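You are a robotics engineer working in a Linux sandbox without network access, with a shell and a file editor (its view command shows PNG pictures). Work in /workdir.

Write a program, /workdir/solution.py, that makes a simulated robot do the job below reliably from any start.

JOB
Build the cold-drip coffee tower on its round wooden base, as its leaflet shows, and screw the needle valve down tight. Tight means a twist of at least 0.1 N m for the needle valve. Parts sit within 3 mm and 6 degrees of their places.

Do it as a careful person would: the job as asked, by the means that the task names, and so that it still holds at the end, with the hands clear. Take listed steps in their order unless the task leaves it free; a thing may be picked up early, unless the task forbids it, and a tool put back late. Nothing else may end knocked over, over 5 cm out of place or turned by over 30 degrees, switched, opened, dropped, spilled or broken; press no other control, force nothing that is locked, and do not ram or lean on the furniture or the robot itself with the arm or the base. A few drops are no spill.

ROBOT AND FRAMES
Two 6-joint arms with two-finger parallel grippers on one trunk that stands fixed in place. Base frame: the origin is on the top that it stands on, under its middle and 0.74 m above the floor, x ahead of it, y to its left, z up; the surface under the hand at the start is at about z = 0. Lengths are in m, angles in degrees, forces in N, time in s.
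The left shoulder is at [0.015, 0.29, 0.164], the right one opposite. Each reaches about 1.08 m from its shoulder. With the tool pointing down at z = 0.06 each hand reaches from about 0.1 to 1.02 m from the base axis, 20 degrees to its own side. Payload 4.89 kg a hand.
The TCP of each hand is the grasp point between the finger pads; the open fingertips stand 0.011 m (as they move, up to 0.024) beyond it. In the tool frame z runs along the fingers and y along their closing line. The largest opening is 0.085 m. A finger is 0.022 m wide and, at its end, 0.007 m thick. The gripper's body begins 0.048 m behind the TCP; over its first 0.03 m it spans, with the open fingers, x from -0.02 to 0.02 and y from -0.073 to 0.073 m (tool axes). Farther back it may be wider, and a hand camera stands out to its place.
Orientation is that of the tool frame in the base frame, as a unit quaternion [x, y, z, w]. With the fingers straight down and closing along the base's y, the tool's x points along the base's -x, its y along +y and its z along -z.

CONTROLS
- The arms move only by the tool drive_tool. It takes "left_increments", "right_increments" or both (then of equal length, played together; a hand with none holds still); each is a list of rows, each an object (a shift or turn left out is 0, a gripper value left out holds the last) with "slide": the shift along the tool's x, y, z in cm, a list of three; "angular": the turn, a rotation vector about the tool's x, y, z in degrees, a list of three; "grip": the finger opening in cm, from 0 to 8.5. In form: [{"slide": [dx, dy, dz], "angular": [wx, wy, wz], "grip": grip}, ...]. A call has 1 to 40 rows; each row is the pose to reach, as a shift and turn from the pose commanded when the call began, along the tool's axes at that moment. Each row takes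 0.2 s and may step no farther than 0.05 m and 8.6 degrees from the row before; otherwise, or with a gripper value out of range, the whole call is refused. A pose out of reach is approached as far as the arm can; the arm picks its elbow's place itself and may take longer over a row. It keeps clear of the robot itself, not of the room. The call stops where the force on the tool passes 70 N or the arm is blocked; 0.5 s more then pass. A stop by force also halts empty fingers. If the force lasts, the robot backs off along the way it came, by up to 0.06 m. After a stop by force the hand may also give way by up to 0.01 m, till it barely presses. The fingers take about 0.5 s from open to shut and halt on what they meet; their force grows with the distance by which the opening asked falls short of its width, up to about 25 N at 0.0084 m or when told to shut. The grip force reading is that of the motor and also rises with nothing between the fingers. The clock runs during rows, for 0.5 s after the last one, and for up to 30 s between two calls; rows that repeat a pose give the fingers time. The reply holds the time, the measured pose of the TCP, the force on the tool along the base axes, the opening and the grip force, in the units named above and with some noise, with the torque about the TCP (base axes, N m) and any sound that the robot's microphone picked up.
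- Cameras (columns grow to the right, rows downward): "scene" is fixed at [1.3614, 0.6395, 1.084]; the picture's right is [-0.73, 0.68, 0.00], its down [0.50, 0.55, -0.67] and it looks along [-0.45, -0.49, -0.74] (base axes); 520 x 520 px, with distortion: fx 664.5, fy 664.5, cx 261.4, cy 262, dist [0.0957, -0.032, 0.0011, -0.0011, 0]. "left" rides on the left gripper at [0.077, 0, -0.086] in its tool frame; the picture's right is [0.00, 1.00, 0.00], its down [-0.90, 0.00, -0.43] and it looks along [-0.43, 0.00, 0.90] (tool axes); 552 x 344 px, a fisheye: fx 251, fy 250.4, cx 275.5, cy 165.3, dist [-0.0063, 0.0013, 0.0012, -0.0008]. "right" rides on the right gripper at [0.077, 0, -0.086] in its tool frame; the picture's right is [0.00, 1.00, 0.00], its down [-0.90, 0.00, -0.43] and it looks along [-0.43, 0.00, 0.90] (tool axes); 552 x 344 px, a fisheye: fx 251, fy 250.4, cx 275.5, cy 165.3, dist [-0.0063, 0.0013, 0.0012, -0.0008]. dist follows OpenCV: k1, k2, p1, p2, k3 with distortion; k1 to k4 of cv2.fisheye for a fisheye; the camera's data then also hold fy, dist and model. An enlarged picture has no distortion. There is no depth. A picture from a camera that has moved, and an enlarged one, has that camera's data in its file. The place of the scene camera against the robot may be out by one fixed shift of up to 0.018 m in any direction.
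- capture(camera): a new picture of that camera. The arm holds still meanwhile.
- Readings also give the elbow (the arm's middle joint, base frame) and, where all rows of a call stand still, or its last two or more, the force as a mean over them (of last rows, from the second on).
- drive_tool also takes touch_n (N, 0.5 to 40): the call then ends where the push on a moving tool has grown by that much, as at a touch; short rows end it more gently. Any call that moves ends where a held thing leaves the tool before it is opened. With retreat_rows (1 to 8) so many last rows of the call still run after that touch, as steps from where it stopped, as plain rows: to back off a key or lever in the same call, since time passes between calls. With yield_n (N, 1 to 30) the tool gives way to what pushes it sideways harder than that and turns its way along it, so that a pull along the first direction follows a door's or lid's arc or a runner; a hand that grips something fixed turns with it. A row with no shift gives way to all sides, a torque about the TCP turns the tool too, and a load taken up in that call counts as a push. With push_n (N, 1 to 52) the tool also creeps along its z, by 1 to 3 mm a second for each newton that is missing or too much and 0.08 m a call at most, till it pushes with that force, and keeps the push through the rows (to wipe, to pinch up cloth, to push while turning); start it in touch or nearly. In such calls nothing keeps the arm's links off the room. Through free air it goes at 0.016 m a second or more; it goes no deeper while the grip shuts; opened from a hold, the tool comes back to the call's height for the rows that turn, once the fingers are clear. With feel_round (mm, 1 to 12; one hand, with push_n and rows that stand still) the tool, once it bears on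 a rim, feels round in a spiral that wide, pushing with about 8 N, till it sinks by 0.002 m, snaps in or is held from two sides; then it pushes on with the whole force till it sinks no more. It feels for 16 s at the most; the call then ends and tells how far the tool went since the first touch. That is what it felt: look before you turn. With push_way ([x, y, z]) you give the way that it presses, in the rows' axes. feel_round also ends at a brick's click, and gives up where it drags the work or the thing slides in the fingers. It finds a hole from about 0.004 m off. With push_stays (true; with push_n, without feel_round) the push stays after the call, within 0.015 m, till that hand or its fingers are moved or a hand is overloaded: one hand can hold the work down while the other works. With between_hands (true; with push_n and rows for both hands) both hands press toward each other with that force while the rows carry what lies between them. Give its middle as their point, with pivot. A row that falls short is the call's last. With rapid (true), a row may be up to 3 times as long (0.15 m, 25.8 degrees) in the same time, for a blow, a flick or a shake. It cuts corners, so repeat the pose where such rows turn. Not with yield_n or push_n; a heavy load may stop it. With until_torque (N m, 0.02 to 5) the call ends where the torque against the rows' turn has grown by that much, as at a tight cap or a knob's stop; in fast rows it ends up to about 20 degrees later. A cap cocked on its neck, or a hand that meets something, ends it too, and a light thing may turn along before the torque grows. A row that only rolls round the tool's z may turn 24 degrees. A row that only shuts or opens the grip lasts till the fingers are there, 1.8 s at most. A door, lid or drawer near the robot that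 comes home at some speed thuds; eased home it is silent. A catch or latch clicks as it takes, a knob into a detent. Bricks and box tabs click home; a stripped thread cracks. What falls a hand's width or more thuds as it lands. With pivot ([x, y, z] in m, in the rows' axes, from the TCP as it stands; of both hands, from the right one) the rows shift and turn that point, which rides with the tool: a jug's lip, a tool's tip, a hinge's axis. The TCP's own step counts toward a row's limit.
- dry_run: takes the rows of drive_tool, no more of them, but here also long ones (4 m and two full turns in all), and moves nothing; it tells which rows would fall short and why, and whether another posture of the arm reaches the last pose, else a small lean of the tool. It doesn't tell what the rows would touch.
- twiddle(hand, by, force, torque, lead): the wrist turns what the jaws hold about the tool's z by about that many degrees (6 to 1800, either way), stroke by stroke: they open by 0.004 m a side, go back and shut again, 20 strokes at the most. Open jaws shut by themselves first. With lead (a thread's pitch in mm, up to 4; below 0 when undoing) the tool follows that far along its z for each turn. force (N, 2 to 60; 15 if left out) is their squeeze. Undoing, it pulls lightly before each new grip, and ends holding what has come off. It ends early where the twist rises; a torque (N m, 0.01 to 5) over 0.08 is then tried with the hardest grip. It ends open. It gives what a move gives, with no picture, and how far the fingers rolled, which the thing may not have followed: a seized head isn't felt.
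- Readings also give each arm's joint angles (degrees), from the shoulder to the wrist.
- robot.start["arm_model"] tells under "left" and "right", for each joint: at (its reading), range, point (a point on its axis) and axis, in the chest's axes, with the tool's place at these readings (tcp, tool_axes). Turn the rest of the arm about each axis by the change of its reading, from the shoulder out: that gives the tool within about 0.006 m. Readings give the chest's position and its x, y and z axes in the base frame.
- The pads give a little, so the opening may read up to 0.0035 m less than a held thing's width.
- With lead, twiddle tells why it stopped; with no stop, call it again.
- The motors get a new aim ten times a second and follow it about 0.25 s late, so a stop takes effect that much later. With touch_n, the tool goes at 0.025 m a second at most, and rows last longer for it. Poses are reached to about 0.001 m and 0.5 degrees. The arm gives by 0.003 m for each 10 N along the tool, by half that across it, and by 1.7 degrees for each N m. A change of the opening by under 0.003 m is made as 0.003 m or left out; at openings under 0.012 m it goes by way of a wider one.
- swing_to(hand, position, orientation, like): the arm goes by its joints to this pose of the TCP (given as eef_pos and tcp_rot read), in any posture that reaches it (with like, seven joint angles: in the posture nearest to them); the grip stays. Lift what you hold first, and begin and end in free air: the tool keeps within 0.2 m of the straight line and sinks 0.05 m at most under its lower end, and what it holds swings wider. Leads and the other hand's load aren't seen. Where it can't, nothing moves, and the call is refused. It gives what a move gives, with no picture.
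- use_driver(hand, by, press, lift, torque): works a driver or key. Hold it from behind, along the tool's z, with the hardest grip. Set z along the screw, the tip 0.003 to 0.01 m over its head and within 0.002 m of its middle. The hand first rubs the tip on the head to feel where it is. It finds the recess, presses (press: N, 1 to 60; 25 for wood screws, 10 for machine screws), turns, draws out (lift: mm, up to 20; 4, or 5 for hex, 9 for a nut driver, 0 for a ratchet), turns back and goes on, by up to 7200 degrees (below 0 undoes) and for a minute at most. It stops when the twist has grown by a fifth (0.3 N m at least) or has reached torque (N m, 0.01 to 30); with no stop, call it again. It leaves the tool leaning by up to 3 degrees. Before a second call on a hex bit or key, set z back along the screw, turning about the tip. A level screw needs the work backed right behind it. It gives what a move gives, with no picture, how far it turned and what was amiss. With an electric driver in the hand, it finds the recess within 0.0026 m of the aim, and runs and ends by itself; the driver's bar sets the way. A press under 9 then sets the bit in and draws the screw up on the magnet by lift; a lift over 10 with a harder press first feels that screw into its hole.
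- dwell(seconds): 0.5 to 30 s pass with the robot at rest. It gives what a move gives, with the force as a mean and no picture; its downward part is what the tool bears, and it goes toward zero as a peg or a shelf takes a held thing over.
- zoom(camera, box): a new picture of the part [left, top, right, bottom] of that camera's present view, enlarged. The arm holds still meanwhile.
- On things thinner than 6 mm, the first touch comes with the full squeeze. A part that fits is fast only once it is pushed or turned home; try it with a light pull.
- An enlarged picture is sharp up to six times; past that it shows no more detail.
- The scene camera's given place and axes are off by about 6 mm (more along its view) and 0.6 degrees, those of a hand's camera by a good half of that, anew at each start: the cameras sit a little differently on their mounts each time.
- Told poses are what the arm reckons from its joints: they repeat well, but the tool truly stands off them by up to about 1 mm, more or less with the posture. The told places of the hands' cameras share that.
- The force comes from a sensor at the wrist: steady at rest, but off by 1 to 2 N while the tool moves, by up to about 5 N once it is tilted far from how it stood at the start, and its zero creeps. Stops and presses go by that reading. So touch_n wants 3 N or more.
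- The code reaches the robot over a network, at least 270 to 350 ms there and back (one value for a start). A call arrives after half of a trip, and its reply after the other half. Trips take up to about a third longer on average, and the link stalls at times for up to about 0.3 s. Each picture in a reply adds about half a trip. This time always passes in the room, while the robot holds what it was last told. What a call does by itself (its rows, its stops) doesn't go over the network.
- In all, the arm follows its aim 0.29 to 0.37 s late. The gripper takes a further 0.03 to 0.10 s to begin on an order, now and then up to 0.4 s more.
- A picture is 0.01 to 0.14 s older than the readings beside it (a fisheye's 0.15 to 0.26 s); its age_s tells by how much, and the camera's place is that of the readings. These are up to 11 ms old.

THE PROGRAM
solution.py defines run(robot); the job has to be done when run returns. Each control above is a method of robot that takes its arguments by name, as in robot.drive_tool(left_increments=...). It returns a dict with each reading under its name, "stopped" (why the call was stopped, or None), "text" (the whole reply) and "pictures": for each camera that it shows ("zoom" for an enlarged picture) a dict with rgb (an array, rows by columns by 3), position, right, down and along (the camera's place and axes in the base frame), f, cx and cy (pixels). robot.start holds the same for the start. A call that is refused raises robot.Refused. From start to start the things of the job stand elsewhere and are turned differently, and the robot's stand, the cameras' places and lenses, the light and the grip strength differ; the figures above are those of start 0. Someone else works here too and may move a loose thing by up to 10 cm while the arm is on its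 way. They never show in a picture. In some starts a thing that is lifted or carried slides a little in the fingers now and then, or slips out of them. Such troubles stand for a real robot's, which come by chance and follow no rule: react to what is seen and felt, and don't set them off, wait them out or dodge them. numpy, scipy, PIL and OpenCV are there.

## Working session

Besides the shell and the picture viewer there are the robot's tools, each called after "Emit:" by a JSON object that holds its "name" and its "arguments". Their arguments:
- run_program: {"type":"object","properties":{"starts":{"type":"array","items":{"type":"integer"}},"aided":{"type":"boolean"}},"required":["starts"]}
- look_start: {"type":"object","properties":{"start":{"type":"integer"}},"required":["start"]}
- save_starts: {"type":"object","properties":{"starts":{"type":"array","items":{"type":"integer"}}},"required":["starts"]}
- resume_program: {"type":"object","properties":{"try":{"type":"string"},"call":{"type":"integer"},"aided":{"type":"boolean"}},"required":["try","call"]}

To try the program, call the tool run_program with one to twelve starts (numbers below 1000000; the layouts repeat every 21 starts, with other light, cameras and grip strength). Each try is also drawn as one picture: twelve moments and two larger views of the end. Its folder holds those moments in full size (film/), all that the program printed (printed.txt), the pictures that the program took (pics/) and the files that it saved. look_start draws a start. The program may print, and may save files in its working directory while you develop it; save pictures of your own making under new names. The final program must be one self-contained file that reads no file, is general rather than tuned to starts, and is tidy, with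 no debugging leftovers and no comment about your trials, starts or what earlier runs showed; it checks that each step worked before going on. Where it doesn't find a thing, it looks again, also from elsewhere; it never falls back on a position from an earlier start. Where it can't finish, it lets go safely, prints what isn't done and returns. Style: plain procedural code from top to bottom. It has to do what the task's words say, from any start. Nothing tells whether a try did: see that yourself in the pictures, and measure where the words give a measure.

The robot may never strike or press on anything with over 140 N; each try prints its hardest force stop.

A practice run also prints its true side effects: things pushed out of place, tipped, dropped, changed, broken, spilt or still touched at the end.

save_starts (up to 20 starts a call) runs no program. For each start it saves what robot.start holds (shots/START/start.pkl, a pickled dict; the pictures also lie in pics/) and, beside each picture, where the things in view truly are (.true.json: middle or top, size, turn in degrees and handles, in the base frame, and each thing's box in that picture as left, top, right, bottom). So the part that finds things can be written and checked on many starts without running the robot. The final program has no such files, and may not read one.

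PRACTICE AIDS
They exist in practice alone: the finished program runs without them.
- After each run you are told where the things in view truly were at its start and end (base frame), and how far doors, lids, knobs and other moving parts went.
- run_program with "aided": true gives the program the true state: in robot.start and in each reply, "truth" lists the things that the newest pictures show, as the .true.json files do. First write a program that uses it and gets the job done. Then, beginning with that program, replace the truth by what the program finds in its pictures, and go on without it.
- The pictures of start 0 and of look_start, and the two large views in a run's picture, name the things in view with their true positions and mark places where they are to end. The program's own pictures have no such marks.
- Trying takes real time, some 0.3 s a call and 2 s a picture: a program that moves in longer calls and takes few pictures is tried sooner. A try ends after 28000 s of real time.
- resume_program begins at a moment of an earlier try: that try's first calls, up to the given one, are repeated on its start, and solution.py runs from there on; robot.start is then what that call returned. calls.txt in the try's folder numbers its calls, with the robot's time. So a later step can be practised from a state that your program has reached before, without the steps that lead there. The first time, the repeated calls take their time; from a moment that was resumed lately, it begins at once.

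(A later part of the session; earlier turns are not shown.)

```bash
cd /workdir; cat src/f_sight.py src/g_look.py src/h_find.py
```

```text
# ---------------------------------------------------------------- seeing

CAMERA_AXES = np.array([[0.0, 1.0, 0.0], [-0.902, 0.0, -0.4317], [-0.4317, 0.0, 0.902]]).T


def develop(shot, hand=None, pose=None, opening=None):
    """A picture with its camera and its colour gradients."""
    smooth = cv2.GaussianBlur(shot["rgb"].astype(np.float32), (0, 0), 1.0)
    picture = {"rgb": smooth, "hand": hand, "tool": pose, "opening": opening, "f": shot["f"], "centre": np.array([shot["cx"], shot["cy"]]),
               "told": (np.array(shot["position"]), np.array([shot["right"], shot["down"], shot["along"]]).T),
               "slopes": [cv2.Sobel(smooth, -1, *way) / 8 for way in ((1, 0), (0, 1))]}
    picture["eye"], picture["axes"] = picture["told"]
    return picture


def remount(picture, mount):
    """Correct a picture's camera by a shift and a turn in the camera's own axes."""
    eye, axes = picture["told"]
    picture["eye"], picture["axes"] = eye + axes @ mount[:3], axes @ Rotation.from_rotvec(mount[3:]).as_matrix()


def pixels(picture, points):
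    seen = (points - picture["eye"]) @ picture["axes"]
    return picture["f"] * seen[..., :2] / np.maximum(seen[..., 2:], 0.01) + picture["centre"]


def in_frame(picture, uv, margin=3):
    (height, width), u, v = picture["rgb"].shape[:2], uv[..., 0], uv[..., 1]
    return (u > margin) & (v > margin) & (u < width - margin - 1) & (v < height - margin - 1)


def on_level(picture, uv, height):
    """Where the rays through these pixels meet a level plane."""
    rays = np.concatenate([(uv - picture["centre"]) / picture["f"], np.ones_like(uv[..., :1])], -1) @ picture["axes"].T
    return picture["eye"] + rays * (height - picture["eye"][2]) / np.minimum(rays[..., 2:], -0.1)


def sample(image, uv):
    """An image's values at a table of pixel places."""
    return cv2.remap(image, uv.astype(np.float32), None, cv2.INTER_LINEAR, borderMode=cv2.BORDER_REPLICATE)


def leaflet_outline(spacing):
    """Points and directions along the border of a leaflet's face."""
    corners = np.array([[0, -1, 1], [0, 1, 1], [1, 1, 0], [1, -1, 0]]) * [LEAFLET_LEAN, RADIUS["leaflet"], LEAFLET_HEIGHT]
    count = int(0.3 / spacing)
    sides = np.repeat(np.roll(corners, -1, 0) - corners, count, 0)
    points = np.repeat(corners, count, 0) + sides * np.tile(np.linspace(0.03, 0.97, count), 4)[:, None]
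    return points, sides / np.linalg.norm(sides, axis=1)[:, None]


def outline(thing, eye, spacing):
    """Points and directions along a thing's edges as seen from the eye, all in the thing's own frame."""
    kind = thing["kind"]
    if kind == "leaflet":
        return leaflet_outline(spacing)
    profile, points, ways = np.array(PROFILES[kind]) * MM, [], []
    rises, off_axis, bearing = np.roll(profile, -1, 0) - profile, max(np.hypot(*eye[:2]), 1e-6), np.arctan2(eye[1], eye[0])

    def circle(r):
        return np.linspace(0, 2 * np.pi, int(np.clip(2 * np.pi * np.sqrt(r * 0.012) / spacing, 6, 200)), endpoint=False)

    def add_arc(x, y, r, z, a):
        points.append(np.c_[x + r * np.cos(a), y + r * np.sin(a), z + 0 * a])
        ways.append(np.c_[-np.sin(a), np.cos(a), 0 * a])

    for x, y, _ in HOLES if thing.get("holes") else []:
        add_arc(x, y, HOLE_RADIUS, HEIGHT[kind] - 0.0007, circle(HOLE_RADIUS))
    for k, ((r, z), before, after) in enumerate(zip(profile, np.roll(rises, 1, 0), rises)):
        if r == 0:
            continue
        a = circle(r)
        facing = [rise[1] * (off_axis * np.cos(a - bearing) - r) > rise[0] * (eye[2] - z) for rise in (before, after)]
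        if k in CREASES[kind]:
            add_arc(0, 0, r, z, a)
        elif before[0] * after[1] > before[1] * after[0]:
            add_arc(0, 0, r, z, a[facing[0] != facing[1]])
        cosine = (r + after[0] / after[1] * (eye[2] - z)) / off_axis if after[1] > 0.002 else 1
        if abs(cosine) < 1:
            count = int(np.hypot(*after) * off_axis / np.linalg.norm(eye) / spacing + 0.5)
            radii, heights = ((r, z) + after * (np.arange(count)[:, None] + 0.5) / max(count, 1)).T
            for a in bearing + np.arccos(cosine) * np.array([-1, 1]):
                points.append(np.c_[radii * np.cos(a), radii * np.sin(a), heights])
                ways.append(np.tile([after[0] * np.cos(a), after[0] * np.sin(a), after[1]] / np.hypot(*after), (count, 1)))
    points, ways = np.vstack(points), np.vstack(ways)
    toward = (eye - points) / np.linalg.norm(eye - points, axis=1)[:, None]
    rays = points[:, None] + toward[:, None] * np.geomspace(0.0015, 0.11, 28)[:, None]
    shown = thing_gap({"kind": kind, "foot": np.zeros(3), "axes": np.eye(3)}, rays).min(1) > -0.0006
    return points[shown], ways[shown]


def hidden(picture, points, others):
    """Which points lie behind the camera's own hand or behind other things."""
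    toward = picture["eye"] - points
    toward /= np.linalg.norm(toward, axis=1)[:, None]
    behind = np.zeros(len(points), bool)
    if picture["hand"]:
        balls = gripper_balls(picture["opening"])
        balls = balls[(balls[:, 2] > -0.085) & (balls[:, 3] > 0)]
        middles = (balls[:, :3] @ picture["tool"][1].T + picture["tool"][0])[None] - points[:, None]
        along = np.maximum(np.einsum("nki,ni->nk", middles, toward), 0)
        behind = (np.linalg.norm(middles - along[..., None] * toward[:, None], axis=-1) < balls[:, 3] + 0.001).any(1)
    for other in others:
        height, radius = (other["block"][2], np.hypot(*other["block"][:2]) / 2) if "block" in other else (HEIGHT[other["kind"]], RADIUS[other["kind"]])
        middle, size = other["foot"] + other["axes"][:, 2] * height / 2, np.hypot(radius, height / 2)
        along = ((middle - points) * toward).sum(1)
        near = (np.linalg.norm(middle - points - along[:, None] * toward, axis=1) < size) & (along > -size) & ~behind
        if near.any():
            steps = np.maximum(along[near, None] + np.linspace(-size, size, 48), 0.002)
            behind[near] = thing_gap(other, points[near, None] + steps[..., None] * toward[near, None]).min(1) < 0.0002
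    return behind


def seen_edges(picture, thing, others=(), count=6.0):
    """The points of a part's edges that show in a picture (in the part's frame), their pixels and their normals."""
    spacing = count * np.linalg.norm(picture["eye"] - thing["foot"]) / picture["f"]
    own, ways = outline(thing, (picture["eye"] - thing["foot"]) @ thing["axes"], max(min(spacing, RADIUS[thing["kind"]] / 6), 0.0008))
    points = own @ thing["axes"].T + thing["foot"]
    uv = pixels(picture, points)
    along = pixels(picture, points + 0.0005 * ways @ thing["axes"].T) - uv
    shown = in_frame(picture, uv) & ~hidden(picture, points, others)
    normals = along[:, ::-1] * [1, -1] / np.maximum(np.linalg.norm(along, axis=1), 1e-9)[:, None]
    return own[shown], uv[shown], normals[shown], shown.mean()


def edge_strengths(picture, uv, normals, reach):
    """How clearly an edge crosses each normal at each pixel along it, and by what fraction of a pixel it lies off."""
    places = uv[:, None] + normals[:, None] * np.arange(-reach - 1, reach + 2)[:, None]
    sideways = 1.5 * normals[:, None, ::-1] * [1, -1]
    du, dv = (sum(sample(slope, places + k * sideways) for k in (-1, 0, 1)) / 3 for slope in picture["slopes"])
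    nu, nv = normals[:, 0, None, None], normals[:, 1, None, None]
    across, along = np.linalg.norm(du * nu + dv * nv, axis=-1), np.linalg.norm(du * nv - dv * nu, axis=-1)
    before, here, after = across[:, :-2], across[:, 1:-1], across[:, 2:]
    clear = np.maximum(here - 1.5 * along[:, 1:-1], 0) * (here > before) * (here >= after)
    return clear**2 / (clear**2 + 3.0**2) * (0.7 + 0.3 * clear / (clear + 15)), 0.5 * (after - before) / np.maximum(2 * here - before - after, 1e-6)


def middle_of(thing):
    return thing["foot"] + thing["axes"][:, 2] * HEIGHT[thing["kind"]] / 2


def shifted(thing, change):
    """A part moved by a shift and by a turn about its middle."""
    half = np.array([0, 0, HEIGHT[thing["kind"]] / 2])
    axes = Rotation.from_rotvec(change[3:]).as_matrix() @ thing["axes"]
    return {**thing, "foot": thing["foot"] + thing["axes"] @ half + change[:3] - axes @ half, "axes": axes}


def fit(picture, thing, freedom, others=()):
    """The pose in which a part's edges agree best with a picture. The rows of freedom are its likely changes of pose.
    The result also tells the share of the edges that agree and the share that is in view."""
    random, state, width = np.random.default_rng(0), np.zeros(len(freedom)), 1.0
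    near = max(1.2, 0.0004 * picture["f"] / np.linalg.norm(picture["eye"] - middle_of(thing)))
    for search in (True, True, False, False):
        guess = shifted(thing, state @ freedom)
        own, uv, normals, in_view = seen_edges(picture, guess, others)
        if len(uv) < 12:
            return {**thing, "agree": 0.0, "in_view": 0.0, "matches": None}
        moved = [shifted(thing, (state + 0.01 * unit) @ freedom) for unit in np.eye(len(freedom))]
        slopes = np.array([((pixels(picture, own @ m["axes"].T + m["foot"]) - uv) * normals).sum(1) / 0.01 for m in moved])
        sway = np.sqrt((slopes**2).sum(0).mean())
        reach = int(np.clip(4 * sway * width, 5, 90)) if search else int(3.5 * near)
        strengths, fractions = edge_strengths(picture, uv, normals, reach)
        rows, steps = np.arange(len(uv)), np.arange(-reach, reach + 1)
        if search:
            change, spread = np.zeros(len(state)), np.eye(len(state)) * (1.3 * width)**2
            for blur in np.geomspace(max(0.2 * sway * width, near), near, 5):
                bell = -0.5 * (np.arange(-int(1.5 * blur), int(1.5 * blur) + 1)[None] / blur)**2
                table = np.pad(ndimage.grey_dilation(strengths, structure=bell, mode="constant").clip(0), ((0, 0), (1, 1)))
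                tries = np.vstack([change, random.multivariate_normal(change, spread, 1500)])
                columns = np.clip((tries @ slopes + reach + 1.5).astype(int), 0, 2 * reach + 2)
                merit = table[rows, columns].mean(1) - 0.004 * ((state + tries)**2).sum(1)
                best = tries[np.argsort(-merit)[:40]]
                change, spread = best[0], 1.5 * (best - best[0]).T @ (best - best[0]) / 40
            state, width = state + change, max(0.25, np.sqrt(np.trace(spread)))
        else:
            nearest = (strengths * np.exp(-0.5 * (steps / near / 1.25)**2)).argmax(1)
            offsets, trust = steps[nearest] + fractions[rows, nearest].clip(-0.5, 0.5), strengths[rows, nearest]
            change = np.zeros(len(state))
            for _ in range(4):
                weights = trust * np.exp(-0.5 * ((offsets - change @ slopes) / near)**2)
                change = np.linalg.solve(slopes * weights @ slopes.T + 6 * np.eye(len(state)), slopes * weights @ offsets - 6 * state)
            state = state + change
    matches = (own, uv + normals * offsets[:, None], normals, weights)
    return {**shifted(thing, state @ freedom), "agree": weights.mean(), "in_view": in_view, "matches": matches}


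def loose(flat=0.0, up=0.0, tilt=0.0, spin=0.0):
    """Freedom to shift (mm) and to turn (degrees) in the base frame."""
    amounts = np.array([flat * MM, flat * MM, up * MM, *np.radians([tilt, tilt, spin])])
    return np.diag(amounts)[amounts > 0]


def edge_maps(picture, blur):
    """For eight directions: how near each pixel lies to a clear edge with that normal."""
    du, dv = picture["slopes"]
    a, b = (du * du - dv * dv).sum(-1), 2 * (du * dv).sum(-1)
    size, angle = np.hypot(a, b), np.arctan2(b, a) / 2
    grid, step = np.stack(np.meshgrid(*map(np.arange, size.shape[::-1])), -1), np.stack([np.cos(angle), np.sin(angle)], -1)
    clear = size / (size + 3.0**2) * (size >= sample(size, grid + step)) * (size >= sample(size, grid - step))
    maps = []
    for k in range(8):
        fitting = (clear * np.maximum(np.cos(2 * angle - k * np.pi / 4), 0)**2).astype(np.float32)
        spread = [share * cv2.dilate(fitting, cv2.getStructuringElement(cv2.MORPH_ELLIPSE, (2 * round(far * blur) + 1,) * 2))
                  for far, share in ((0.5, 1.0), (1.0, 0.65), (1.5, 0.3))]
        spread = np.max(spread, 0)
        maps.append(np.pad(spread - 0.7 * cv2.blur(spread, (int(12 * blur),) * 2), 1, constant_values=0.1))
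    return np.array(maps)


def scan(picture, model, places, step):
    """How well a part's edges would agree with a picture at each of many places of its foot."""
    if "maps" not in picture:
        picture["maps"] = edge_maps(picture, step * picture["f"] / np.linalg.norm(picture["eye"] - places.mean(0)))
    scores, limits = np.zeros(len(places)), np.array(picture["maps"].shape[:0:-1]) - 1
    _, tiles = np.unique((places[:, :2] // max(0.07, RADIUS[model["kind"]])) @ [1, 100], return_inverse=True)
    for tile in range(tiles.max(initial=-1) + 1):
        members = np.flatnonzero(tiles == tile)
        middle = places[members].mean(0)
        points, ways = outline(model, (picture["eye"] - middle) @ model["axes"], RADIUS[model["kind"]]**0.5 / 40)
        keep = np.linspace(0, len(points) - 1, min(len(points), 48)).astype(int)
        points, ways = points[keep] @ model["axes"].T, ways[keep] @ model["axes"].T
        along = pixels(picture, middle + points + 0.0005 * ways) - pixels(picture, middle + points)
        bins = np.round(np.arctan2(along[:, 1], along[:, 0]) / np.pi * 8 + 4).astype(int) % 8
        feet, points = (np.float32(v @ picture["axes"]).T for v in (places[members] - picture["eye"], points))
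        scale = np.float32(picture["f"]) / (feet[2, :, None] + points[2])
        u, v = (((feet[k, :, None] + points[k]) * scale + float(picture["centre"][k] + 1.5)).clip(0, int(limits[k])).astype(np.int32) for k in (0, 1))
        scores[members] = picture["maps"][bins, v, u].mean(1)
    return scores


def peaks(places, scores, apart, count):
    """The best places, no two of them close together."""
    found, scores = [], scores.copy()
    while len(found) < count and scores.max(initial=0) > 0.15:
        found.append(scores.argmax())
        scores[np.linalg.norm(places - places[found[-1]], axis=1) < apart] = 0
    return found


def look(job, hand, target, radius):
    """An enlarged picture from a hand's camera, round a point."""
    lens, (p, axes) = job["robot"].start["pictures"][hand], tcp(job, hand)
    seen = (target - p - axes @ CAMERA_IN_TOOL) @ axes @ CAMERA_AXES
    off_axis = np.hypot(*seen[:2]) + 1e-9
    middle = lens["f"] * np.arctan2(off_axis, seen[2]) * seen[:2] / off_axis + [lens["cx"], lens["cy"]]
    size = np.array(lens["rgb"].shape[1::-1])
    half = np.clip(lens["f"] * np.arctan(radius / np.linalg.norm(seen)), 40, [215, size[1] / 2])
    middle = np.clip(middle, half, size - half)
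    reply = ask(job, "zoom", camera=hand, box=[*(middle - half).tolist(), *(middle + half).tolist()])
    picture = develop(reply["pictures"]["zoom"], hand, tcp(job, hand), job["now"][hand + "_grip_width"])
    remount(picture, job["mount"][hand])
    return picture

# ---------------------------------------------------------------- finding things

WORK_AREA = np.array([[0.6, -0.62], [1.12, 0.78]])
STEP = 0.0025


def colour_at(picture, points):
    """The logarithms of brightness, red over green and green over blue, at a table of points."""
    uv = pixels(picture, points)
    red, green, blue = np.moveaxis(np.concatenate([sample(picture["rgb"], uv[k:k + 30000]) for k in range(0, len(uv), 30000)]) + 8, -1, 0)
    return np.log(np.stack([(red + green + blue) / 3, red / green, green / blue], -1))


def grid_over(area, step, height=0.0):
    x, y = np.meshgrid(np.arange(area[0][0], area[1][0], step), np.arange(area[0][1], area[1][1], step), indexing="ij")
    return np.stack([x, y, np.full(x.shape, height)], -1)


def has_colour(picture, model, places):
    """At which places of its foot a part's colour would be where the picture shows it."""
    if "table" not in picture:
        ground = on_level(picture, grid_over([[0, 0], picture["rgb"].shape[1::-1]], 12)[..., :2], 0.0).reshape(-1, 3)
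        inside = (ground[:, 0] > 0.67) & (ground[:, 0] < 1.02)
        colours = colour_at(picture, ground[inside if inside.sum() > 100 else slice(None), None])[:, 0]
        greyness = abs(colours[:, 1:]).sum(1) + (colours[:, 0] < 4.2)
        picture["table"] = np.median(colours[greyness < max(0.25, np.percentile(greyness, 20))], 0)
    (r, z), limits = COLOURS[model["kind"]]
    around = np.arange(7) * 2 * np.pi / 7
    spots = np.c_[r * np.cos(around), r * np.sin(around), z + 0 * around] * MM @ model["axes"].T
    colours = colour_at(picture, places[:, None] + spots) - picture["table"]
    return ((colours > np.array(limits)[:, 0]) & (colours < np.array(limits)[:, 1])).all(-1).sum(1) >= 4


def score_map(pictures, model, grid, step, slack=0):
    """For each place of a grid, how well the pictures that show it agree with the model standing there."""
    total, views = np.zeros(grid.shape[:2]), np.zeros(grid.shape[:2])
    for picture in pictures:
        places = grid[1::3, 1::3]
        rise = HEIGHT[model["kind"]] * model["axes"][:, 2]
        shown = in_frame(picture, pixels(picture, places + 0.2 * rise), 12) & in_frame(picture, pixels(picture, places + 0.9 * rise), 12)
        likely, scores = shown.copy(), np.zeros(total.shape)
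        if shown.any() and model["kind"] in COLOURS:
            likely[shown] = has_colour(picture, model, places[shown])
        shown, likely = (cv2.resize(np.uint8(m), total.shape[::-1], interpolation=cv2.INTER_NEAREST) > 0
                         for m in (shown, shown & ndimage.binary_dilation(likely)))
        if likely.any():
            scores[likely] = scan(picture, model, grid[likely], step).clip(0)
            total += (ndimage.maximum_filter(scores, 1 + 2 * slack) if slack else scores)**2
        views += shown
    return np.sqrt(total / (views + 0.3))


def hole_turn(picture, thing):
    """A ring or the base, turned so that its holes lie on the dark spots."""
    turns = np.arange(0, 120, 1.5)
    angles = np.radians(turns[:, None, None] + np.array([0, 120, 240])[:, None] + [0, 0, 0, -2.5, 2.5])
    out = np.array([0.051, 0.054, 0.057, 0.054, 0.054])
    points = np.stack([out * np.cos(angles), out * np.sin(angles), 0.02 + 0 * angles], -1).reshape(len(turns), -1, 3) + thing["foot"]
    brightness = colour_at(picture, points)[..., 0]
    brightness = np.where(in_frame(picture, pixels(picture, points)), brightness, np.median(brightness))
    return {**thing, "axes": turned(turns[brightness.mean(1).argmin()]), "holes": True}


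def fit_all(pictures, thing, freedom, others=()):
    """A thing's fits in the pictures that show most of it, best first."""
    found = []
    for picture in pictures:
        if in_frame(picture, pixels(picture, thing["foot"] + thing["axes"][:, 2] * HEIGHT[thing["kind"]] / 2), 15):
            found.append({**fit(picture, thing, freedom, others), "picture": picture})
    return sorted((f for f in found if f["in_view"] > 0.55), key=lambda f: -f["agree"] * f["in_view"])


def overlap(a, b):
    """How far two things reach into each other, seen from above."""
    return RADIUS[a["kind"]] + RADIUS[b["kind"]] - np.linalg.norm(middle_of(a)[:2] - middle_of(b)[:2])


def rests(kind, fallen):
    """The ways in which a part can rest on the table, each as the height of its foot and its axes."""
    ways = [(0.0, np.eye(3))] if kind not in ("post", "needle") else []
    if fallen and kind in LYING:
        height, slope = LYING[kind]
        ways += [(height, Rotation.from_euler("ZY", [a, 90 - slope], degrees=True).as_matrix())
                 for a in np.arange(0, 180 if kind == "post" else 360, 0.3 / HEIGHT[kind])]
    return ways


def find_parts(pictures, wanted, area, known=(), slack=0, fallen=False):
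    """Parts on the table, at most so many of each kind as are wanted."""
    grid, guesses, found = grid_over(area, STEP), [], []
    places = grid.reshape(-1, 3)
    for kind, count in wanted.items():
        ways = rests(kind, fallen)
        offsets = [[0, 0, height] - axes[:, 2] * [1, 1, 0] * HEIGHT[kind] / 2 for height, axes in ways]
        scores = np.array([score_map(pictures, {"kind": kind, "axes": axes}, grid + offset, STEP, slack).ravel() for (_, axes), offset in zip(ways, offsets)])
        for k in peaks(places, scores.max(0), max(RADIUS[kind], 0.016), count + 3):
            for way in {0, scores[:, k].argmax()}:
                guess = {"kind": kind, "foot": places[k] + offsets[way], "axes": ways[way][1]}
                fits = fit_all(pictures, guess, loose(1.5 + 1.5 * slack, 0.5 * slack, 0, 5 * (ways[way][0] > 0)), known)[:3]
                if fits and fits[0]["agree"] > LEAST[kind]:
                    guesses.append((np.mean([f["agree"] for f in fits]) + scores[way, k] - 2 * LEAST[kind], fits[0]))
    for _, guess in sorted(guesses, key=lambda g: -g[0]):
        if sum(t["kind"] == guess["kind"] for t in found) < wanted[guess["kind"]] and all(overlap(guess, t) < 0.005 + 0.003 * slack for t in [*found, *known]):
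            thing = {key: guess[key] for key in ("kind", "foot", "axes")}
            found.append(hole_turn(guess["picture"], thing) if thing["kind"] in ("base", "ring") else thing)
    return found


def find_rack(pictures, area):
    """The rack, and the posts and the needle that stand in it."""
    grid = grid_over(area, STEP)
    maps = {kind: score_map(pictures, {"kind": kind, "axes": np.eye(3)}, grid + [0, 0, z], STEP, 1) for kind, _, _, z in RACK_PLACES[-2:]}
    best = (0.0, None, None)
    for turn in np.arange(0, 360, 1.0):
        total = sum(np.roll(maps[kind], -np.round(turned(turn)[:2, :2] @ [x, y] / STEP).astype(int), (0, 1)) for kind, x, y, _ in RACK_PLACES)
        best = max(best, (total.max() / len(RACK_PLACES), turn, total.argmax()), key=lambda b: b[0])
    if best[0] < 0.27:
        return None, []
    rack = {"foot": grid.reshape(-1, 3)[best[2]], "axes": turned(best[1]), "block": RACK}
    return rack, [{"kind": kind, "foot": rack["foot"] + rack["axes"] @ place, "axes": np.eye(3)} for kind, *place in RACK_PLACES]


def calibrate(job, pictures, things, slack):
    """Correct both cameras' mounts and the things' places so that all pictures agree."""
    sights = [(k, f) for k, thing in enumerate(things) for f in
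              fit_all(pictures, thing, loose(slack, slack / 3, 0, 1.5 * ("holes" in thing)), [t for t in things + job["blocks"] if t is not thing])
              if f["agree"] > LEAST[thing["kind"]]]
    trust = np.r_[[0.004] * 3, [0.008] * 3]

    def misfit(x):
        for picture in pictures:
            remount(picture, x[:6] if picture["hand"] == "left" else x[6:12])
        errors = [x[:6] / trust, x[6:12] / trust, x[12:] / 0.05]
        for k, sight in sights:
            (own, uv, normals, weights), (dx, dy) = sight["matches"], x[12 + 2 * k:14 + 2 * k]
            points = own @ sight["axes"].T + things[k]["foot"] + [dx, dy, 0]
            errors.append(((pixels(sight["picture"], points) - uv) * normals).sum(1) * np.sqrt(weights * 40 / weights.sum()))
        return np.concatenate(errors)

    x = least_squares(misfit, np.r_[job["mount"]["left"], job["mount"]["right"], np.zeros(2 * len(things))], loss="soft_l1", x_scale=MM, ftol=1e-4).x
    misfit(x)
    job["mount"] = {"left": x[:6], "right": x[6:12]}
    for k, thing in enumerate(things):
        thing["foot"] = thing["foot"] + [*x[12 + 2 * k:14 + 2 * k], 0]


def find_leaflets(pictures):
    """The standing leaflets along the near side of the work area."""
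    grid, guesses, found = grid_over([[0.38, -0.95], [0.72, 1.05]], 0.005), [], []
    for facing in np.r_[-8:9:2, 172:189:2]:
        model = {"kind": "leaflet", "axes": turned(facing)}
        scores = score_map(pictures, model, grid, 0.005).ravel()
        guesses += [(scores[k], {**model, "foot": grid.reshape(-1, 3)[k]}) for k in peaks(grid.reshape(-1, 3), scores, 0.2, 4)]
    for score, guess in sorted(guesses, key=lambda g: -g[0]):
        if score > 0.2 and all(abs(guess["foot"][1] - other["foot"][1]) > 0.36 for other in found):
            fits = [f for f in fit_all(pictures, guess, loose(4, 0, 0, 1.5))[:2] if f["agree"] > 0.3]
            if fits:
                found.append({**guess, "foot": fits[0]["foot"], "axes": fits[0]["axes"]})
    return found
```

```bash
cd /workdir; cat src/i_plan.py src/j_survey.py src/k_act.py; cat devjob.py devrun.py
```

```text
# ---------------------------------------------------------------- choosing grasps

LEANS = np.arange(-60, 61, 5.0)


def grasp_for(kind, lean, shallow):
    """A tool pose in the part's own frame that pinches it with the fingers leaning so far from its axis."""
    width, covered, lowest, spare = np.array(GRIPS[kind]) * MM
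    axes, aside = tool_axes(0.0, lean), np.clip(lean / 45, -1, 1) * 0.007 * (kind != "ring")
    height = max(covered, lowest + (0.011 - abs(aside)) * np.sin(np.radians(abs(lean)))) + shallow * spare
    place = np.array([0, 0.0442 * (kind == "ring"), height]) - axes @ [aside, 0, fingertip(width)]
    return place, axes


def spins(thing):
    """The turns about a part's axis from which it can be held."""
    if thing["axes"][2, 2] < 0.7:
        level = np.degrees(np.arctan2(thing["axes"][2, 1], thing["axes"][2, 0]))
        return np.array([level, level + 180])
    return np.arange(0, 360, 10.0)


def poses_round(thing, grasp, turns):
    """The tool poses of a grasp that is turned about the part's axis."""
    axes = thing["axes"] @ Rotation.from_euler("z", np.array(turns)[:, None], degrees=True).as_matrix()
    return thing["foot"] + axes @ grasp[0], axes @ grasp[1]


def ease(job, hand, places, axes, opening, rises, skip=()):
    """How comfortably a hand stands in these poses and at some heights over them: below 0 it cannot."""
    merit, balls = np.ones(len(places)), gripper_balls(opening)
    for rise in rises:
        alive = np.flatnonzero(merit > 0)
        q = joints_for(hand, places[alive] + rise * UP, axes[alive])
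        reached = ~np.isnan(q).any(1)
        merit[alive[~reached]], alive, q = -9, alive[reached], q[reached]
        if len(q):
            arm, near, table = clearances(job, hand, q, balls, skip)
            joints = np.min([q[:, 2] - 12, (q[:, 4] - 13) / 2, (167 - q[:, 4]) / 2, (174 - abs(q[:, 5])) / 0.8], 0)
            merit[alive] = np.min([merit[alive], (arm - 0.007) / 0.025, (near - 0.0007) / 0.005, (table - 0.0007) / 0.001, joints / 16], 0)
    return merit


def view_merit(axes):
    """How well the hand's camera sees from above what is between the fingers."""
    steep = np.degrees(np.arccos(np.clip(axes[:, 2] @ CAMERA_IN_TOOL / np.linalg.norm(CAMERA_IN_TOOL), -1, 1)))
    return -0.012 * np.maximum(steep - 45, 0)


def best_of(job, hand, thing, grasp, turns, opening, rises, skip):
    """The merit of the best turn of a grasp about a part's axis, and that turn."""
    places, axes = poses_round(thing, grasp, turns)
    merit = ease(job, hand, places, axes, opening, rises, skip)
    here = np.linalg.norm(joints_for(hand, places, axes)[:, 5:] - posture(job, hand)[5], axis=1)
    merit = np.where(merit > 0, np.maximum(merit + view_merit(axes) - 0.0002 * np.nan_to_num(here), 0.001), merit)
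    return merit.max(), turns[merit.argmax()]


def plan_grasp(job, thing, seat=None, depth=0.0, hands=SIDE):
    """The best way to take a part and, if a seat is given, to set it there; None if there is none."""
    kind, best = thing["kind"], None
    width = GRIPS[kind][0] * MM
    lift = 0.035 + 0.02 * (thing["foot"][2] > 0.003)
    for shallow in (0, 1):
        for lean in sorted(LEANS, key=lambda a: abs(a + 4)):
            cost = 0.3 * shallow + 0.004 * abs(lean + 4)
            grasp = grasp_for(kind, lean, shallow)
            for hand in hands:
                for gap in (0.014, 0.007):
                    limit = 1 - cost - 0.15 * (gap < 0.01)
                    if best and best["merit"] > limit - 0.03:
                        continue
                    taking, turn = best_of(job, hand, thing, grasp, spins(thing), width + gap, (0, lift, lift / 2), [thing])
                    if taking <= 0 or best and best["merit"] > taking * limit:
                        continue
                    setting = plan_setting(job, hand, seat, poses_round({**thing, "foot": np.zeros(3), "axes": np.eye(3)}, grasp, [turn]), depth, thing)["merit"] if seat else 1
                    if setting > 0 and (not best or min(taking, setting) * limit > best["merit"]):
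                        best = {"merit": min(taking, setting) * limit, "hand": hand, "grasp": grasp, "turn": turn, "opening": width + gap, "lift": lift,
                                "lean": lean, "shallow": shallow, "taking": taking, "setting": setting}
    return best


def plan_setting(job, hand, seat, grasp, depth, thing):
    """How to turn a held part about its axis for its seat, and from how far above its seat to let it slide home."""
    grasp, width = (np.reshape(grasp[0], 3), np.reshape(grasp[1], (3, 3))), GRIPS[seat["kind"]][0] * MM
    turns = np.arange(0, 360, 120.0 if "holes" in seat else 10.0)
    best = {"merit": -9}
    for short in (0, 0.007, 0.014, 0.021) if seat["kind"] == "filter" else (0,):
        rises = (short, depth + 0.014, (short + depth) / 2 + 0.007)
        merit, turn = best_of(job, hand, seat, grasp, turns, width + 0.006, rises, [thing])
        if merit * (1 - 15 * short) > best["merit"]:
            best = {"merit": merit * (1 - 15 * short), "turn": turn, "short": short}
    return best


def seats_of(base):
    """Where each part of the tower belongs, in the order of the leaflet."""
    seats = []
    holes = sorted(HOLES @ base["axes"].T, key=lambda hole: -hole[0])
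    for number, (kind, height, depth) in enumerate(STEPS):
        nth = STEPS[:number].count((kind, height, depth))
        seat = {"kind": kind, "foot": base["foot"] + [0, 0, height * MM], "axes": base["axes"], "depth": depth * MM}
        if kind in ("post", "finial"):
            seat["foot"] = seat["foot"] + holes[nth]
        if kind == "ring":
            seat["holes"] = True
        seats.append(seat)
    return seats

# ---------------------------------------------------------------- the first look round

def park(job, hand):
    """Take a hand out of the other's way."""
    place = np.array([0.42, 0.62 * SIDE[hand], 0.46])
    if np.linalg.norm(tcp(job, hand)[0] - place) > 0.01:
        travel(job, hand, place, tool_axes(0, 0))


def survey(job):
    """Find the leaflets and all parts, and learn how the hands' cameras sit."""
    job["blocks"] = [{"foot": np.array([0.8, 0, 0]), "axes": np.eye(3), "block": (0.8, 2.4, 0.27)}]
    for hand in SIDE:
        slide(job, hand, tcp(job, hand)[0] * [1, 1, 0] + 0.42 * UP)
    low, high = [], []
    for hand, low_places, high_places in (("right", (-0.08, -0.2, -0.35), (-0.5, -0.15)), ("left", (0.1, 0.3, 0.5), (0.6, 0.2))):
        park(job, OTHER[hand])
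        for y, (x, heading, lean) in zip(low_places, ((0.76, -115, -12), (0.78, 0, 3), (0.77, 150, -12))):
            travel(job, hand, np.array([x, y, 0.37]), tool_axes(heading * SIDE[hand], lean), grip=0.085)
            low += [look(job, hand, np.array([ahead, y + aside, 0]), 0.16) for ahead in (0.75, 0.96) for aside in (-0.12, 0.12)]
        for y in high_places:
            travel(job, hand, np.array([0.58, y, 0.55]), tool_axes(0, -5))
            high.append(look(job, hand, np.array([0.55, y, 0.15]), 0.4))
    job["blocks"] = []
    marks = find_parts(low, {kind: COUNTS[kind] for kind in ("base", "ring", "funnel", "filter", "lid", "chamber")}, WORK_AREA, slack=2)
    for slack in (5, 1.5):
        calibrate(job, low, marks, slack)
    rack, things = find_rack(low, WORK_AREA)
    if rack is None:
        raise Trouble("the rack is not in sight")
    job["blocks"] = [rack]
    things += find_parts(low, {kind: count for kind, count in COUNTS.items() if kind != "finial"}, WORK_AREA, things)
    things += find_parts(low, {"finial": COUNTS["finial"]}, WORK_AREA, things, fallen=True)
    calibrate(job, low, things, 1.0)
    for picture in high:
        remount(picture, job["mount"][picture["hand"]])
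    job["things"], job["leaflets"] = things, find_leaflets(high)

# ---------------------------------------------------------------- taking and setting down

def note(*words):
    pass


def others_than(job, thing):
    return [t for t in job["things"] + job["blocks"] if t is not thing]


def move_to(thing, pose):
    thing["foot"], thing["axes"] = pose["foot"], pose["axes"]


def inverse(place, axes):
    return -axes.T @ place, axes.T


def carry_along(job, hand):
    """Bring the pose of what a hand holds up to date."""
    (p, axes), held = tcp(job, hand), job["held"][hand]
    held["foot"], held["axes"] = p + axes @ held["in_hand"][0], axes @ held["in_hand"][1]


def inspect(job, hand, thing, freedom, target=None):
    """A close look at a thing, and its fit."""
    kind = thing["kind"]
    picture = look(job, hand, middle_of(thing) if target is None else target, max(RADIUS[kind], 0.4 * HEIGHT[kind]) + 0.022)
    return {**fit(picture, thing, freedom, others_than(job, thing)), "picture": picture}


def holds(job, hand, kind):
    return abs(job["now"][hand + "_grip_width"] - GRIPS[kind][0] * MM) < 0.004


def take(job, thing, plan):
    """Pinch a part as planned and lift it; tells whether the hand has it."""
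    hand, kind = plan["hand"], thing["kind"]
    park(job, OTHER[hand])
    (p,), (axes,) = poses_round(thing, plan["grasp"], [plan["turn"]])
    travel(job, hand, p + plan["lift"] * UP, axes, grip=plan["opening"])
    lying = thing["axes"][2, 2] < 0.7
    seen = inspect(job, hand, thing, loose(2, 1, 1.0 * (kind == "needle"), 3 * (lying or "holes" in thing)))
    note("look", thing, seen)
    if seen["agree"] < 0.3:
        return False
    seen["foot"][2] = thing["foot"][2]
    move_to(thing, seen)
    (p,), (axes,) = poses_round(thing, plan["grasp"], [plan["turn"]])
    slide(job, hand, p + 0.85 * plan["lift"] * UP, axes)
    if slide(job, hand, p, step=0.005, touch_n=5)["stopped"]:
        slide(job, hand, p + plan["lift"] * UP)
        return False
    set_grip(job, hand, 0)
    p, axes = tcp(job, hand)
    thing["in_hand"] = (axes.T @ (thing["foot"] - p) * [1, 0 + (kind == "ring"), 1], axes.T @ thing["axes"])
    job["held"][hand] = thing
    slide(job, hand, job["aim"][hand][0] + plan["lift"] * UP, step=0.012)
    return holds(job, hand, kind)


def check_hold(job, hand):
    """See how the part sits in the fingers."""
    thing, axes = job["held"][hand], tcp(job, hand)[1]
    carry_along(job, hand)
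    freedom = np.zeros((5, 6))
    freedom[:3, :3], freedom[3:, 3:] = axes.T * np.array([[1.5], [1.0], [1.5]]) * MM, axes.T[:2] * np.radians([[0.5], [2]])
    if "holes" in thing:
        freedom = np.vstack([freedom, loose(spin=1.5)])
    seen = inspect(job, hand, thing, freedom)
    note("hold", thing, seen)
    if seen["agree"] > 0.3:
        p, axes = tcp(job, hand)
        thing["in_hand"] = axes.T @ (seen["foot"] - p), axes.T @ seen["axes"]
        carry_along(job, hand)


def measure_seat(job, hand, seat):
    """Look at what a part is to stand on, and correct its seat by that."""
    shifts = []
    for support in seat["on"]:
        target = support["foot"] + HEIGHT[support["kind"]] * UP * (0.9 if support["kind"] == "post" else 0.7)
        seen = inspect(job, hand, support, loose(2, 1, 0, 1.5 * ("holes" in support)), target)
        note("seat", support, seen)
        if seen["agree"] > 0.3:
            seen["foot"][2] = support["foot"][2]
            move_to(support, seen)
    if len(seat["on"]) == 3:
        feet = np.array([post["foot"] for post in seat["on"]])
        spokes = (feet - feet.mean(0)) @ [1, 1j, 0]
        seat["foot"][:2], seat["axes"] = feet.mean(0)[:2], turned(np.angle((spokes**3).sum(), deg=True) / 3)
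    else:
        support = seat["on"][0]
        holes = support["foot"] + (HOLES if seat["kind"] in ("post", "finial") else np.zeros((1, 3))) @ support["axes"].T
        seat["foot"][:2] = holes[np.linalg.norm((holes - seat["foot"])[:, :2], axis=1).argmin(), :2]


def over_seat(job, hand, seat):
    """The tool pose, nearest in turn to the present one, that has the held part in its seat."""
    grasp = inverse(*job["held"][hand]["in_hand"])
    places, axes = poses_round(seat, grasp, np.arange(0, 360, 120 if "holes" in seat else 0.25))
    nearest = angle_between(axes, job["aim"][hand][1]).argmin()
    return places[nearest], axes[nearest]


def set_down(job, hand, seat):
    thing, depth = job["held"][hand], seat["depth"]
    way = plan_setting(job, hand, seat, inverse(*thing["in_hand"]), depth, thing)
    (p,), (axes,) = poses_round(seat, inverse(*thing["in_hand"]), [way["turn"]])
    travel(job, hand, p + (depth + 0.014) * UP, axes)
    check_hold(job, hand)
    measure_seat(job, hand, seat)
    p, axes = over_seat(job, hand, seat)
    slide(job, hand, p + (depth + 0.008) * UP, axes)
    slide(job, hand, p + (depth + 0.003) * UP, rest=1)
    goal = p + (way["short"] or -0.003) * UP
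    reply = slide(job, hand, goal, step=0.0015, touch_n=4)
    note("short", (tcp(job, hand)[0] - p) * 1000, way)
    ask(job, "dwell", seconds=0.5)
    set_grip(job, hand, job["now"][hand + "_grip_width"] + 0.007)
    job["held"][hand] = None
    move_to(thing, seat)
    slide(job, hand, job["aim"][hand][0] * [1, 1, 0] + (p[2] + max(depth + 0.014, 0.03)) * UP, step=0.012)
    seen = inspect(job, hand, thing, loose(1.5, 1.5, 2, 1.5 * ("holes" in thing)))
    note("done", thing, seen)


SUPPORTS = {"carafe": ("base", 1), "funnel": ("carafe", 1), "ring": ("post", 3), "chamber": ("ring", 1), "filter": ("chamber", 1), "sieve": ("chamber", 1),
            "finial": ("ring", 1), "vessel": ("ring", 1), "lid": ("vessel", 1), "needle": ("lid", 1)}


def build(job):
    built = job.setdefault("built", [t for t in job["things"] if t["kind"] == "base"])
    for number in range(len(built) - 1, len(STEPS)):
        seat = seats_of(built[0])[number]
        kind, count = SUPPORTS.get(seat["kind"]) or ("ring" if number > 5 else "base", 1)
        seat["on"] = [t for t in built if t["kind"] == kind][-count:]
        free = [t for t in job["things"] if t["kind"] == seat["kind"] and not any(t is b for b in built)]
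        plans = [(plan_grasp(job, t, seat, seat["depth"]), t) for t in free[-3:]]
        plan, thing = max(plans, key=lambda x: x[0]["merit"] if x[0] else -1)
        note("plan", seat["kind"], plan)
        if not take(job, thing, plan):
            raise Trouble("not taken")
        set_down(job, plan["hand"], seat)
        built.append(thing)
import sys; sys.path.insert(0,'/workdir')
from dev import np,cv2,json,pickle,time,project,ray,onz,tri,load
import glob
for _f in sorted(glob.glob('/workdir/src/[a-y]_*.py')): exec(compile(open(_f).read(),_f,'exec'))
NAMES={'tower base':'base','tower post':'post','brass finial':'finial','tower ring':'ring','small carafe':'carafe','drip funnel':'funnel','amber coffee chamber':'chamber','stemmed filter':'filter'}
def leaflets(dx,dy,cold=(0.477,0.15,0)):
    return [dict(ridge=(0.597+dx,-0.31+dy),facing=180,width=0.42),dict(ridge=(0.597+dx,0.635+dy),facing=180,width=0.42),dict(ridge=(cold[0]+dx,cold[1]+dy),facing=cold[2],width=0.42),dict(ridge=(0.49+dx,-0.75+dy),facing=0,width=0.36)]
def truth_things(truth):
    return [dict(kind=NAMES[t['name']],foot=np.array([*t['centre'][:2],t['foot_top_z'][0]]),axes=turned(t['yaw']+90),yaw=t['yaw']) for t in truth]
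def new_job(robot):
    job=dict(robot=robot,now=dict(robot.start),held={'left':None,'right':None},things=[],blocks=[],leaflets=[],mount={h:np.zeros(6) for h in SIDE})
    job['aim']={h:tcp(job,h) for h in SIDE}
    return job
def add(job,kind,x,y,z=0):
    job['things'].append(dict(kind=kind,foot=np.array([x,y,z]),axes=np.eye(3))); return job['things'][-1]
def of(job,kind): return [t for t in job['things'] if t['kind']==kind]
def rep(job,h,r,tag=''):
    p,R=tcp(job,h); a=job['aim'][h]
    ex=[l for l in r['text'].split('\n') if not l.startswith(('left_','right_','chest','time','left joints','right joints'))]
    print(f"{tag} t={r.get('time')} {h[0]} p={p} e={((p-a[0])*1000).round(1)} {Rotation.from_matrix(R@a[1].T).as_rotvec(degrees=True).round(1)} F={r.get(h+'_contact_force')} M={r.get(h+'_moment')} w={r.get(h+'_grip_width')} gf={r.get(h+'_gripper_force')} {ex}")
def zoom_at(job,name,P,rad):
    if name=='scene': c=job['robot'].start['pictures']['scene'] if 'sc' not in job else job['sc']; W=H=520
    else:
        p,R=tcp(job,name); W,H=552,344
        c=dict(position=p+R@CAMERA_IN_TOOL,right=R@[0,1,0],down=R@[-0.902,0,-0.4317],along=R@[-0.4317,0,0.902],f=251.,cx=275.5,cy=165.3,model='fisheye',dist=[0,0,0,0])
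    uv=project(c,P)[0]; h=c['f']*rad/np.linalg.norm(np.array(P)-c['position'])
    r=ask(job,'zoom',camera=name,box=[float(max(0,uv[0]-h)),float(max(0,uv[1]-h)),float(min(W,uv[0]+h)),float(min(H,uv[1]+h))])
    job['truth']=r.get('truth'); return r['pictures']['zoom']
def best_pose(job,hands,P,opening,skip,leans=np.arange(-50,51,5),heads=np.arange(0,360,10),extra=None,back=0.0,prefer=0.0003):
    best=(-9,)
    H,L=[a.ravel() for a in np.meshgrid(heads,leans)]; R=tool_axes(H,L)
    for h in hands:
        q=joints_for(h,P-back*R[:,:,2],R); ok=~np.isnan(q).any(1)
        if not ok.any(): continue
        a,n,t=clearances(job,h,q[ok],gripper_balls(opening),skip)
        sc=np.minimum(np.minimum(a,0.02),np.minimum(n*2,0.02))-prefer*abs(L[ok])/10-(t<0.001)
        i=sc.argmax()
        if sc[i]>best[0]: best=(sc[i],h,H[ok][i],L[ok][i],a[i],n[i],t[i],q[ok][i].round())
    return best
def start0(robot):
    job=new_job(robot); job['things']=truth_things(robot.start['truth']); job['leaflets']=leaflets(0,0,(0.47,0.15,0))
    add(job,'lid',0.8164,-0.337); add(job,'needle',0.730,-0.151,0.005); add(job,'sieve',0.9345,-0.214); add(job,'vessel',0.733,-0.441)
    job['blocks']=[dict(foot=np.array([0.71,-0.235,0]),axes=np.eye(3),block=(0.095,0.215,0.025))]
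    return job
def park0(job,h): return travel(job,h,np.array([0.45,0.62*SIDE[h],0.42]),tool_axes(0,0))
def grab(job,t,z,opening,hands=SIDE,close=0.0,P=None,up=0.06,**kw):
    P=t['foot']+[0,0,z] if P is None else P
    b=best_pose(job,hands,P,opening,[t],**kw); print(t['kind'],b); h=b[1]; R=tool_axes(b[2],b[3])
    P=P-kw.get('back',0)*R[:,2]
    if np.linalg.norm(tcp(job,OTHER[h])[0]-[0.45,-0.62*SIDE[h],0.42])>0.01: park(job,OTHER[h])
    rep(job,h,travel(job,h,P+[0,0,up],R,grip=opening),'above')
    zoom_at(job,h,t['foot']+[0,0,z],0.05)
    rep(job,h,slide(job,h,P,step=0.015),'down'); rep(job,h,set_grip(job,h,close),'shut')
    p,R=tcp(job,h); t['in_hand']=(R.T@(t['foot']-p),R.T@t['axes']); job['held'][h]=t
    rep(job,h,slide(job,h,P+[0,0,up],step=0.015),'lift')
    return h,P,R
"""dev wrappers: logging, overlays, checkpoints"""
from devvis import *
import devjob, traceback, os
G=devjob.__dict__; LOG=dict(n=0,calls=0,verbose=True)
def tilt_of(ax): return np.degrees(np.array([ax[0,2],ax[1,2]]))
def fmt(v,k=1): return '['+' '.join(f'{x:.{k}f}' for x in np.ravel(v))+']'
def note(tag,*w):
    if len(w)==2 and isinstance(w[1],dict) and 'picture' in w[1]:
        t,s=w; LOG['n']+=1; job=LOG['job']
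        d=Rotation.from_matrix(s['axes']@t['axes'].T).as_rotvec(degrees=True)
        print(f"  {LOG['n']:03d} {tag} {t['kind']} agree {s['agree']:.2f} view {s['in_view']:.2f} d={fmt((s['foot']-t['foot'])*1000)} rot={fmt(d)} at {fmt(s['foot']*1000)}")
        im=overlay(s['picture'],[s],[o for o in others_than(job,t)],label=False); cv2.putText(im,f"{LOG['n']} {tag} {t['kind']} {s['agree']:.2f}",(4,20),0,0.7,(255,0,0),2)
        cv2.imwrite(f"ov{LOG['n']:03d}.jpg",im[:,:,::-1])
        p={k:v for k,v in s['picture'].items() if k not in('slopes','maps')}; p['rgb']=p['rgb'].round().astype(np.uint8)
        slim=lambda x:{k:v for k,v in x.items() if k in('kind','foot','axes','holes','block')}
        pickle.dump(dict(tag=tag,picture=p,prior=slim(t),fit=slim(s),others=[slim(o) for o in others_than(job,t)]),open(f"fit{LOG['n']:03d}.pkl",'wb'))
    else:
        out=[]
        for x in w:
            if isinstance(x,dict): out.append(' '.join(f'{k}={v:.3g}' if isinstance(v,(float,np.floating)) else f'{k}={v}' for k,v in x.items() if not isinstance(v,(tuple,list,dict,np.ndarray))))
            elif isinstance(x,np.ndarray): out.append(fmt(x))
            elif isinstance(x,float): out.append(f'{x:.4g}')
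            else: out.append(str(x))
        print(('' if tag=='plan' else '  ')+tag,*out)
        if tag=='plan': save(LOG['job'])
def save(job):
    pickle.dump({k:v for k,v in job.items() if k!='robot'},open(f"job{LOG['calls']:04d}.pkl",'wb')); print('   @call',LOG['calls'],'t',job['now'].get('time'))
_ask=G['ask']
def ask(job,control,**a):
    r=_ask(job,control,**a); LOG['calls']+=1; LOG['job']=job
    ex=[l for l in r['text'].split('\n') if l and not l.startswith(('left_','right_','chest','time','left joints','right joints'))] if control!='zoom' else []
    h='left' if 'left_increments' in a else 'right' if 'right_increments' in a else a.get('hand') or LOG.get('h'); LOG['h']=h
    opts={k:v for k,v in a.items() if not k.endswith('increments')}
    rows=a.get(f'{h}_increments',[])
    if control!='zoom' and (ex or opts or (len(rows)==1 and 'grip' in rows[0])):
        print(f"      {LOG['calls']} {control[:5]} {h[0]} {' '.join(opts)} z={r[h+'_eef_pos'][2]*1000:.1f} F={fmt(r[h+'_contact_force'])} M={fmt(r[h+'_moment'],2)} w={r[h+'_grip_width']*1000:.1f} g={r[h+'_gripper_force']:.0f}",' | '.join(ex)[:200])
    return r
G['note']=note; G['ask']=ask
def resume(robot,path):
    job=pickle.load(open(path,'rb')); job['robot']=robot; LOG['calls']=int(path[-8:-4]); LOG['job']=job
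    robot.start.setdefault('pictures',{})
    for h,c in pickle.load(open('/workdir/shots/0/start.pkl','rb'))['pictures'].items(): robot.start['pictures'].setdefault(h,c)
    return job
```

```bash
cd /workdir; cat devvis.py tmp/f1.py tmp/p1.py; ls runs; ls runs/012_start5 | head -100; wc runs/012_start5/printed.txt
```

```text
from devjob import *
def mont(ims,cols,out='/workdir/tmp/m.png',s=1.0):
    ims=[cv2.resize(i,None,fx=s,fy=s,interpolation=cv2.INTER_AREA) if s!=1 else i for i in ims]
    H=max(i.shape[0] for i in ims); W=max(i.shape[1] for i in ims); cols=min(cols,len(ims))
    rows=-(-len(ims)//cols); M=np.zeros((rows*H,cols*W,3),np.uint8)
    for k,i in enumerate(ims): M[k//cols*H:k//cols*H+i.shape[0],k%cols*W:k%cols*W+i.shape[1]]=i
    cv2.imwrite(out,M[:,:,::-1])
def dataset(n,run='009',tags=('survey','calib')):
    P=pickle.load(open(f'/workdir/runs/{run}_start{n}/pics.pkl','rb')); out=[]
    for c in P:
        if c['tag'] not in tags: continue
        h=c['camera']; hand=h if h in SIDE else None
        p=develop(c,hand,tcp(c,h) if hand else None,c['now'][h+'_grip_width'] if hand else None); p['tag']=c['tag']; p['raw']=c['rgb']; out.append(p)
    return out,truth_things(pickle.load(open(f'/workdir/runs/{run}_start{n}/truth.pkl','rb')))
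def overlay(p,things,others=(),k=1,crop=None,label=True):
    im=np.ascontiguousarray(p.get('raw',p['rgb']).astype(np.uint8)); im=cv2.resize(im,None,fx=k,fy=k,interpolation=cv2.INTER_CUBIC) if k!=1 else im.copy()
    for t in things:
        own,uv,n,_=seen_edges(p,t,[o for o in others if np.linalg.norm(o['foot']-t['foot'])>0.008])
        if not len(uv): continue
        s,_=edge_strengths(p,uv,n,1)
        for (u,v),g in zip((uv+0.5)*k-0.5,s.max(1)): cv2.circle(im,(int(u*16),int(v*16)),14,(0,255,0) if g>0.4 else (255,0,255),-1,cv2.LINE_AA,4)
        if label: cv2.putText(im,f"{t['kind'][:4]} {t.get('agree',0):.2f}",tuple(((uv.min(0))*k).astype(int)+[0,0]),0,0.5,(255,0,0),1,cv2.LINE_AA)
    if crop is not None:
        u,v=(pixels(p,crop[0])*k).astype(int); r=int(crop[1]); im=np.pad(im,((r,r),(r,r),(0,0)))[max(v,0):max(v,0)+2*r,max(u,0):max(u,0)+2*r]
    return im
def thaw(p):
    p['rgb']=p['rgb'].astype(np.float32); p['slopes']=[cv2.Sobel(p['rgb'],-1,*w)/8 for w in((1,0),(0,1))]; return p
def data2(n,run='010'):
    P=[thaw(p) for p in pickle.load(open(f'/workdir/runs/{run}_start{n}/pics.pkl','rb'))]; TR=pickle.load(open(f'/workdir/runs/{run}_start{n}/truth.pkl','rb'))
    return P,truth_things(TR)
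from devvis import *
import sys
d=pickle.load(open(sys.argv[1],'rb')); p=thaw(d['picture'])
mont([overlay(p,[],label=False),overlay(p,[d['fit']],d['others'],label=False)],2)
from devvis import *
import sys
PARK=joints_for('left',np.array([0.42,0.62,0.46]),tool_axes(0,0))[0]; PARK=np.insert(PARK,2,0)
def world(n):
    M,th,rack,L=pickle.load(open(f'tmp/found{n}.pkl','rb'))
    return dict(now={'left_joint angles':PARK,'right_joint angles':PARK},held={'left':None,'right':None},things=th,leaflets=L,blocks=[rack])
if __name__=='__main__':
  for n in map(int,sys.argv[1:]):
    job=world(n); base=of(job,'base')[0]; t0=time.time(); out=[]; left=list(job['things'])
    for seat in seats_of(base):
        c=[t for t in left if t['kind']==seat['kind']]; P=[(plan_grasp(job,t,seat,seat['depth']),t) for t in c[:3]]
        pl,t=max(P,key=lambda x:x[0]['merit'] if x[0] else -1)
        if pl: out.append(f"{seat['kind'][:4]}:{pl['hand'][0]}{pl['lean']:.0f}{'s'*pl['shallow']}/{pl['taking']:.1f}/{pl['setting']:.1f}")
        else:
            a=plan_grasp(job,t); near=dict(t,foot=np.array([0.76+job['leaflets'][0]['foot'][0]*0,base['foot'][1]-0.0,0.3*0]))
            out.append(f"{seat['kind'].upper()}@{t['foot'][0]:.2f},{t['foot'][1]:.2f}"+('(grab ok)' if a else ''))
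        left=[x for x in left if x is not t]; t.update(foot=seat['foot'],axes=seat['axes'])
    print(n,base['foot'][:2].round(2),round(time.time()-t0),' '.join(out),flush=True)
002_start1
003_start1
004_start0
005_start6
006_start2
007_start0
008_start0
009_start0
009_start1
009_start11
009_start13
009_start18
009_start19
009_start5
009_start9
010_start0
010_start1
010_start11
010_start14
010_start19
010_start3
010_start5
010_start9
011_start5
012_start5
calls.txt
film
film.png
fit001.pkl
fit002.pkl
fit003.pkl
fit004.pkl
fit005.pkl
fit006.pkl
fit007.pkl
fit008.pkl
fit009.pkl
fit010.pkl
fit011.pkl
fit012.pkl
fit013.pkl
fit014.pkl
fit015.pkl
fit016.pkl
fit017.pkl
fit018.pkl
fit019.pkl
fit020.pkl
fit021.pkl
fit022.pkl
fit023.pkl
fit024.pkl
fit025.pkl
fit026.pkl
fit027.pkl
fit028.pkl
fit029.pkl
fit030.pkl
job0042.pkl
job0058.pkl
job0074.pkl
job0090.pkl
job0106.pkl
job0122.pkl
job0140.pkl
job0156.pkl
ov001.jpg
ov002.jpg
ov003.jpg
ov004.jpg
ov005.jpg
ov006.jpg
ov007.jpg
ov008.jpg
ov009.jpg
ov010.jpg
ov011.jpg
ov012.jpg
ov013.jpg
ov014.jpg
ov015.jpg
ov016.jpg
ov017.jpg
ov018.jpg
ov019.jpg
ov020.jpg
ov021.jpg
ov022.jpg
ov023.jpg
ov024.jpg
ov025.jpg
ov026.jpg
ov027.jpg
ov028.jpg
ov029.jpg
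ov030.jpg
pics
printed.txt
solution.py
 103 1247 8063 runs/012_start5/printed.txt
```

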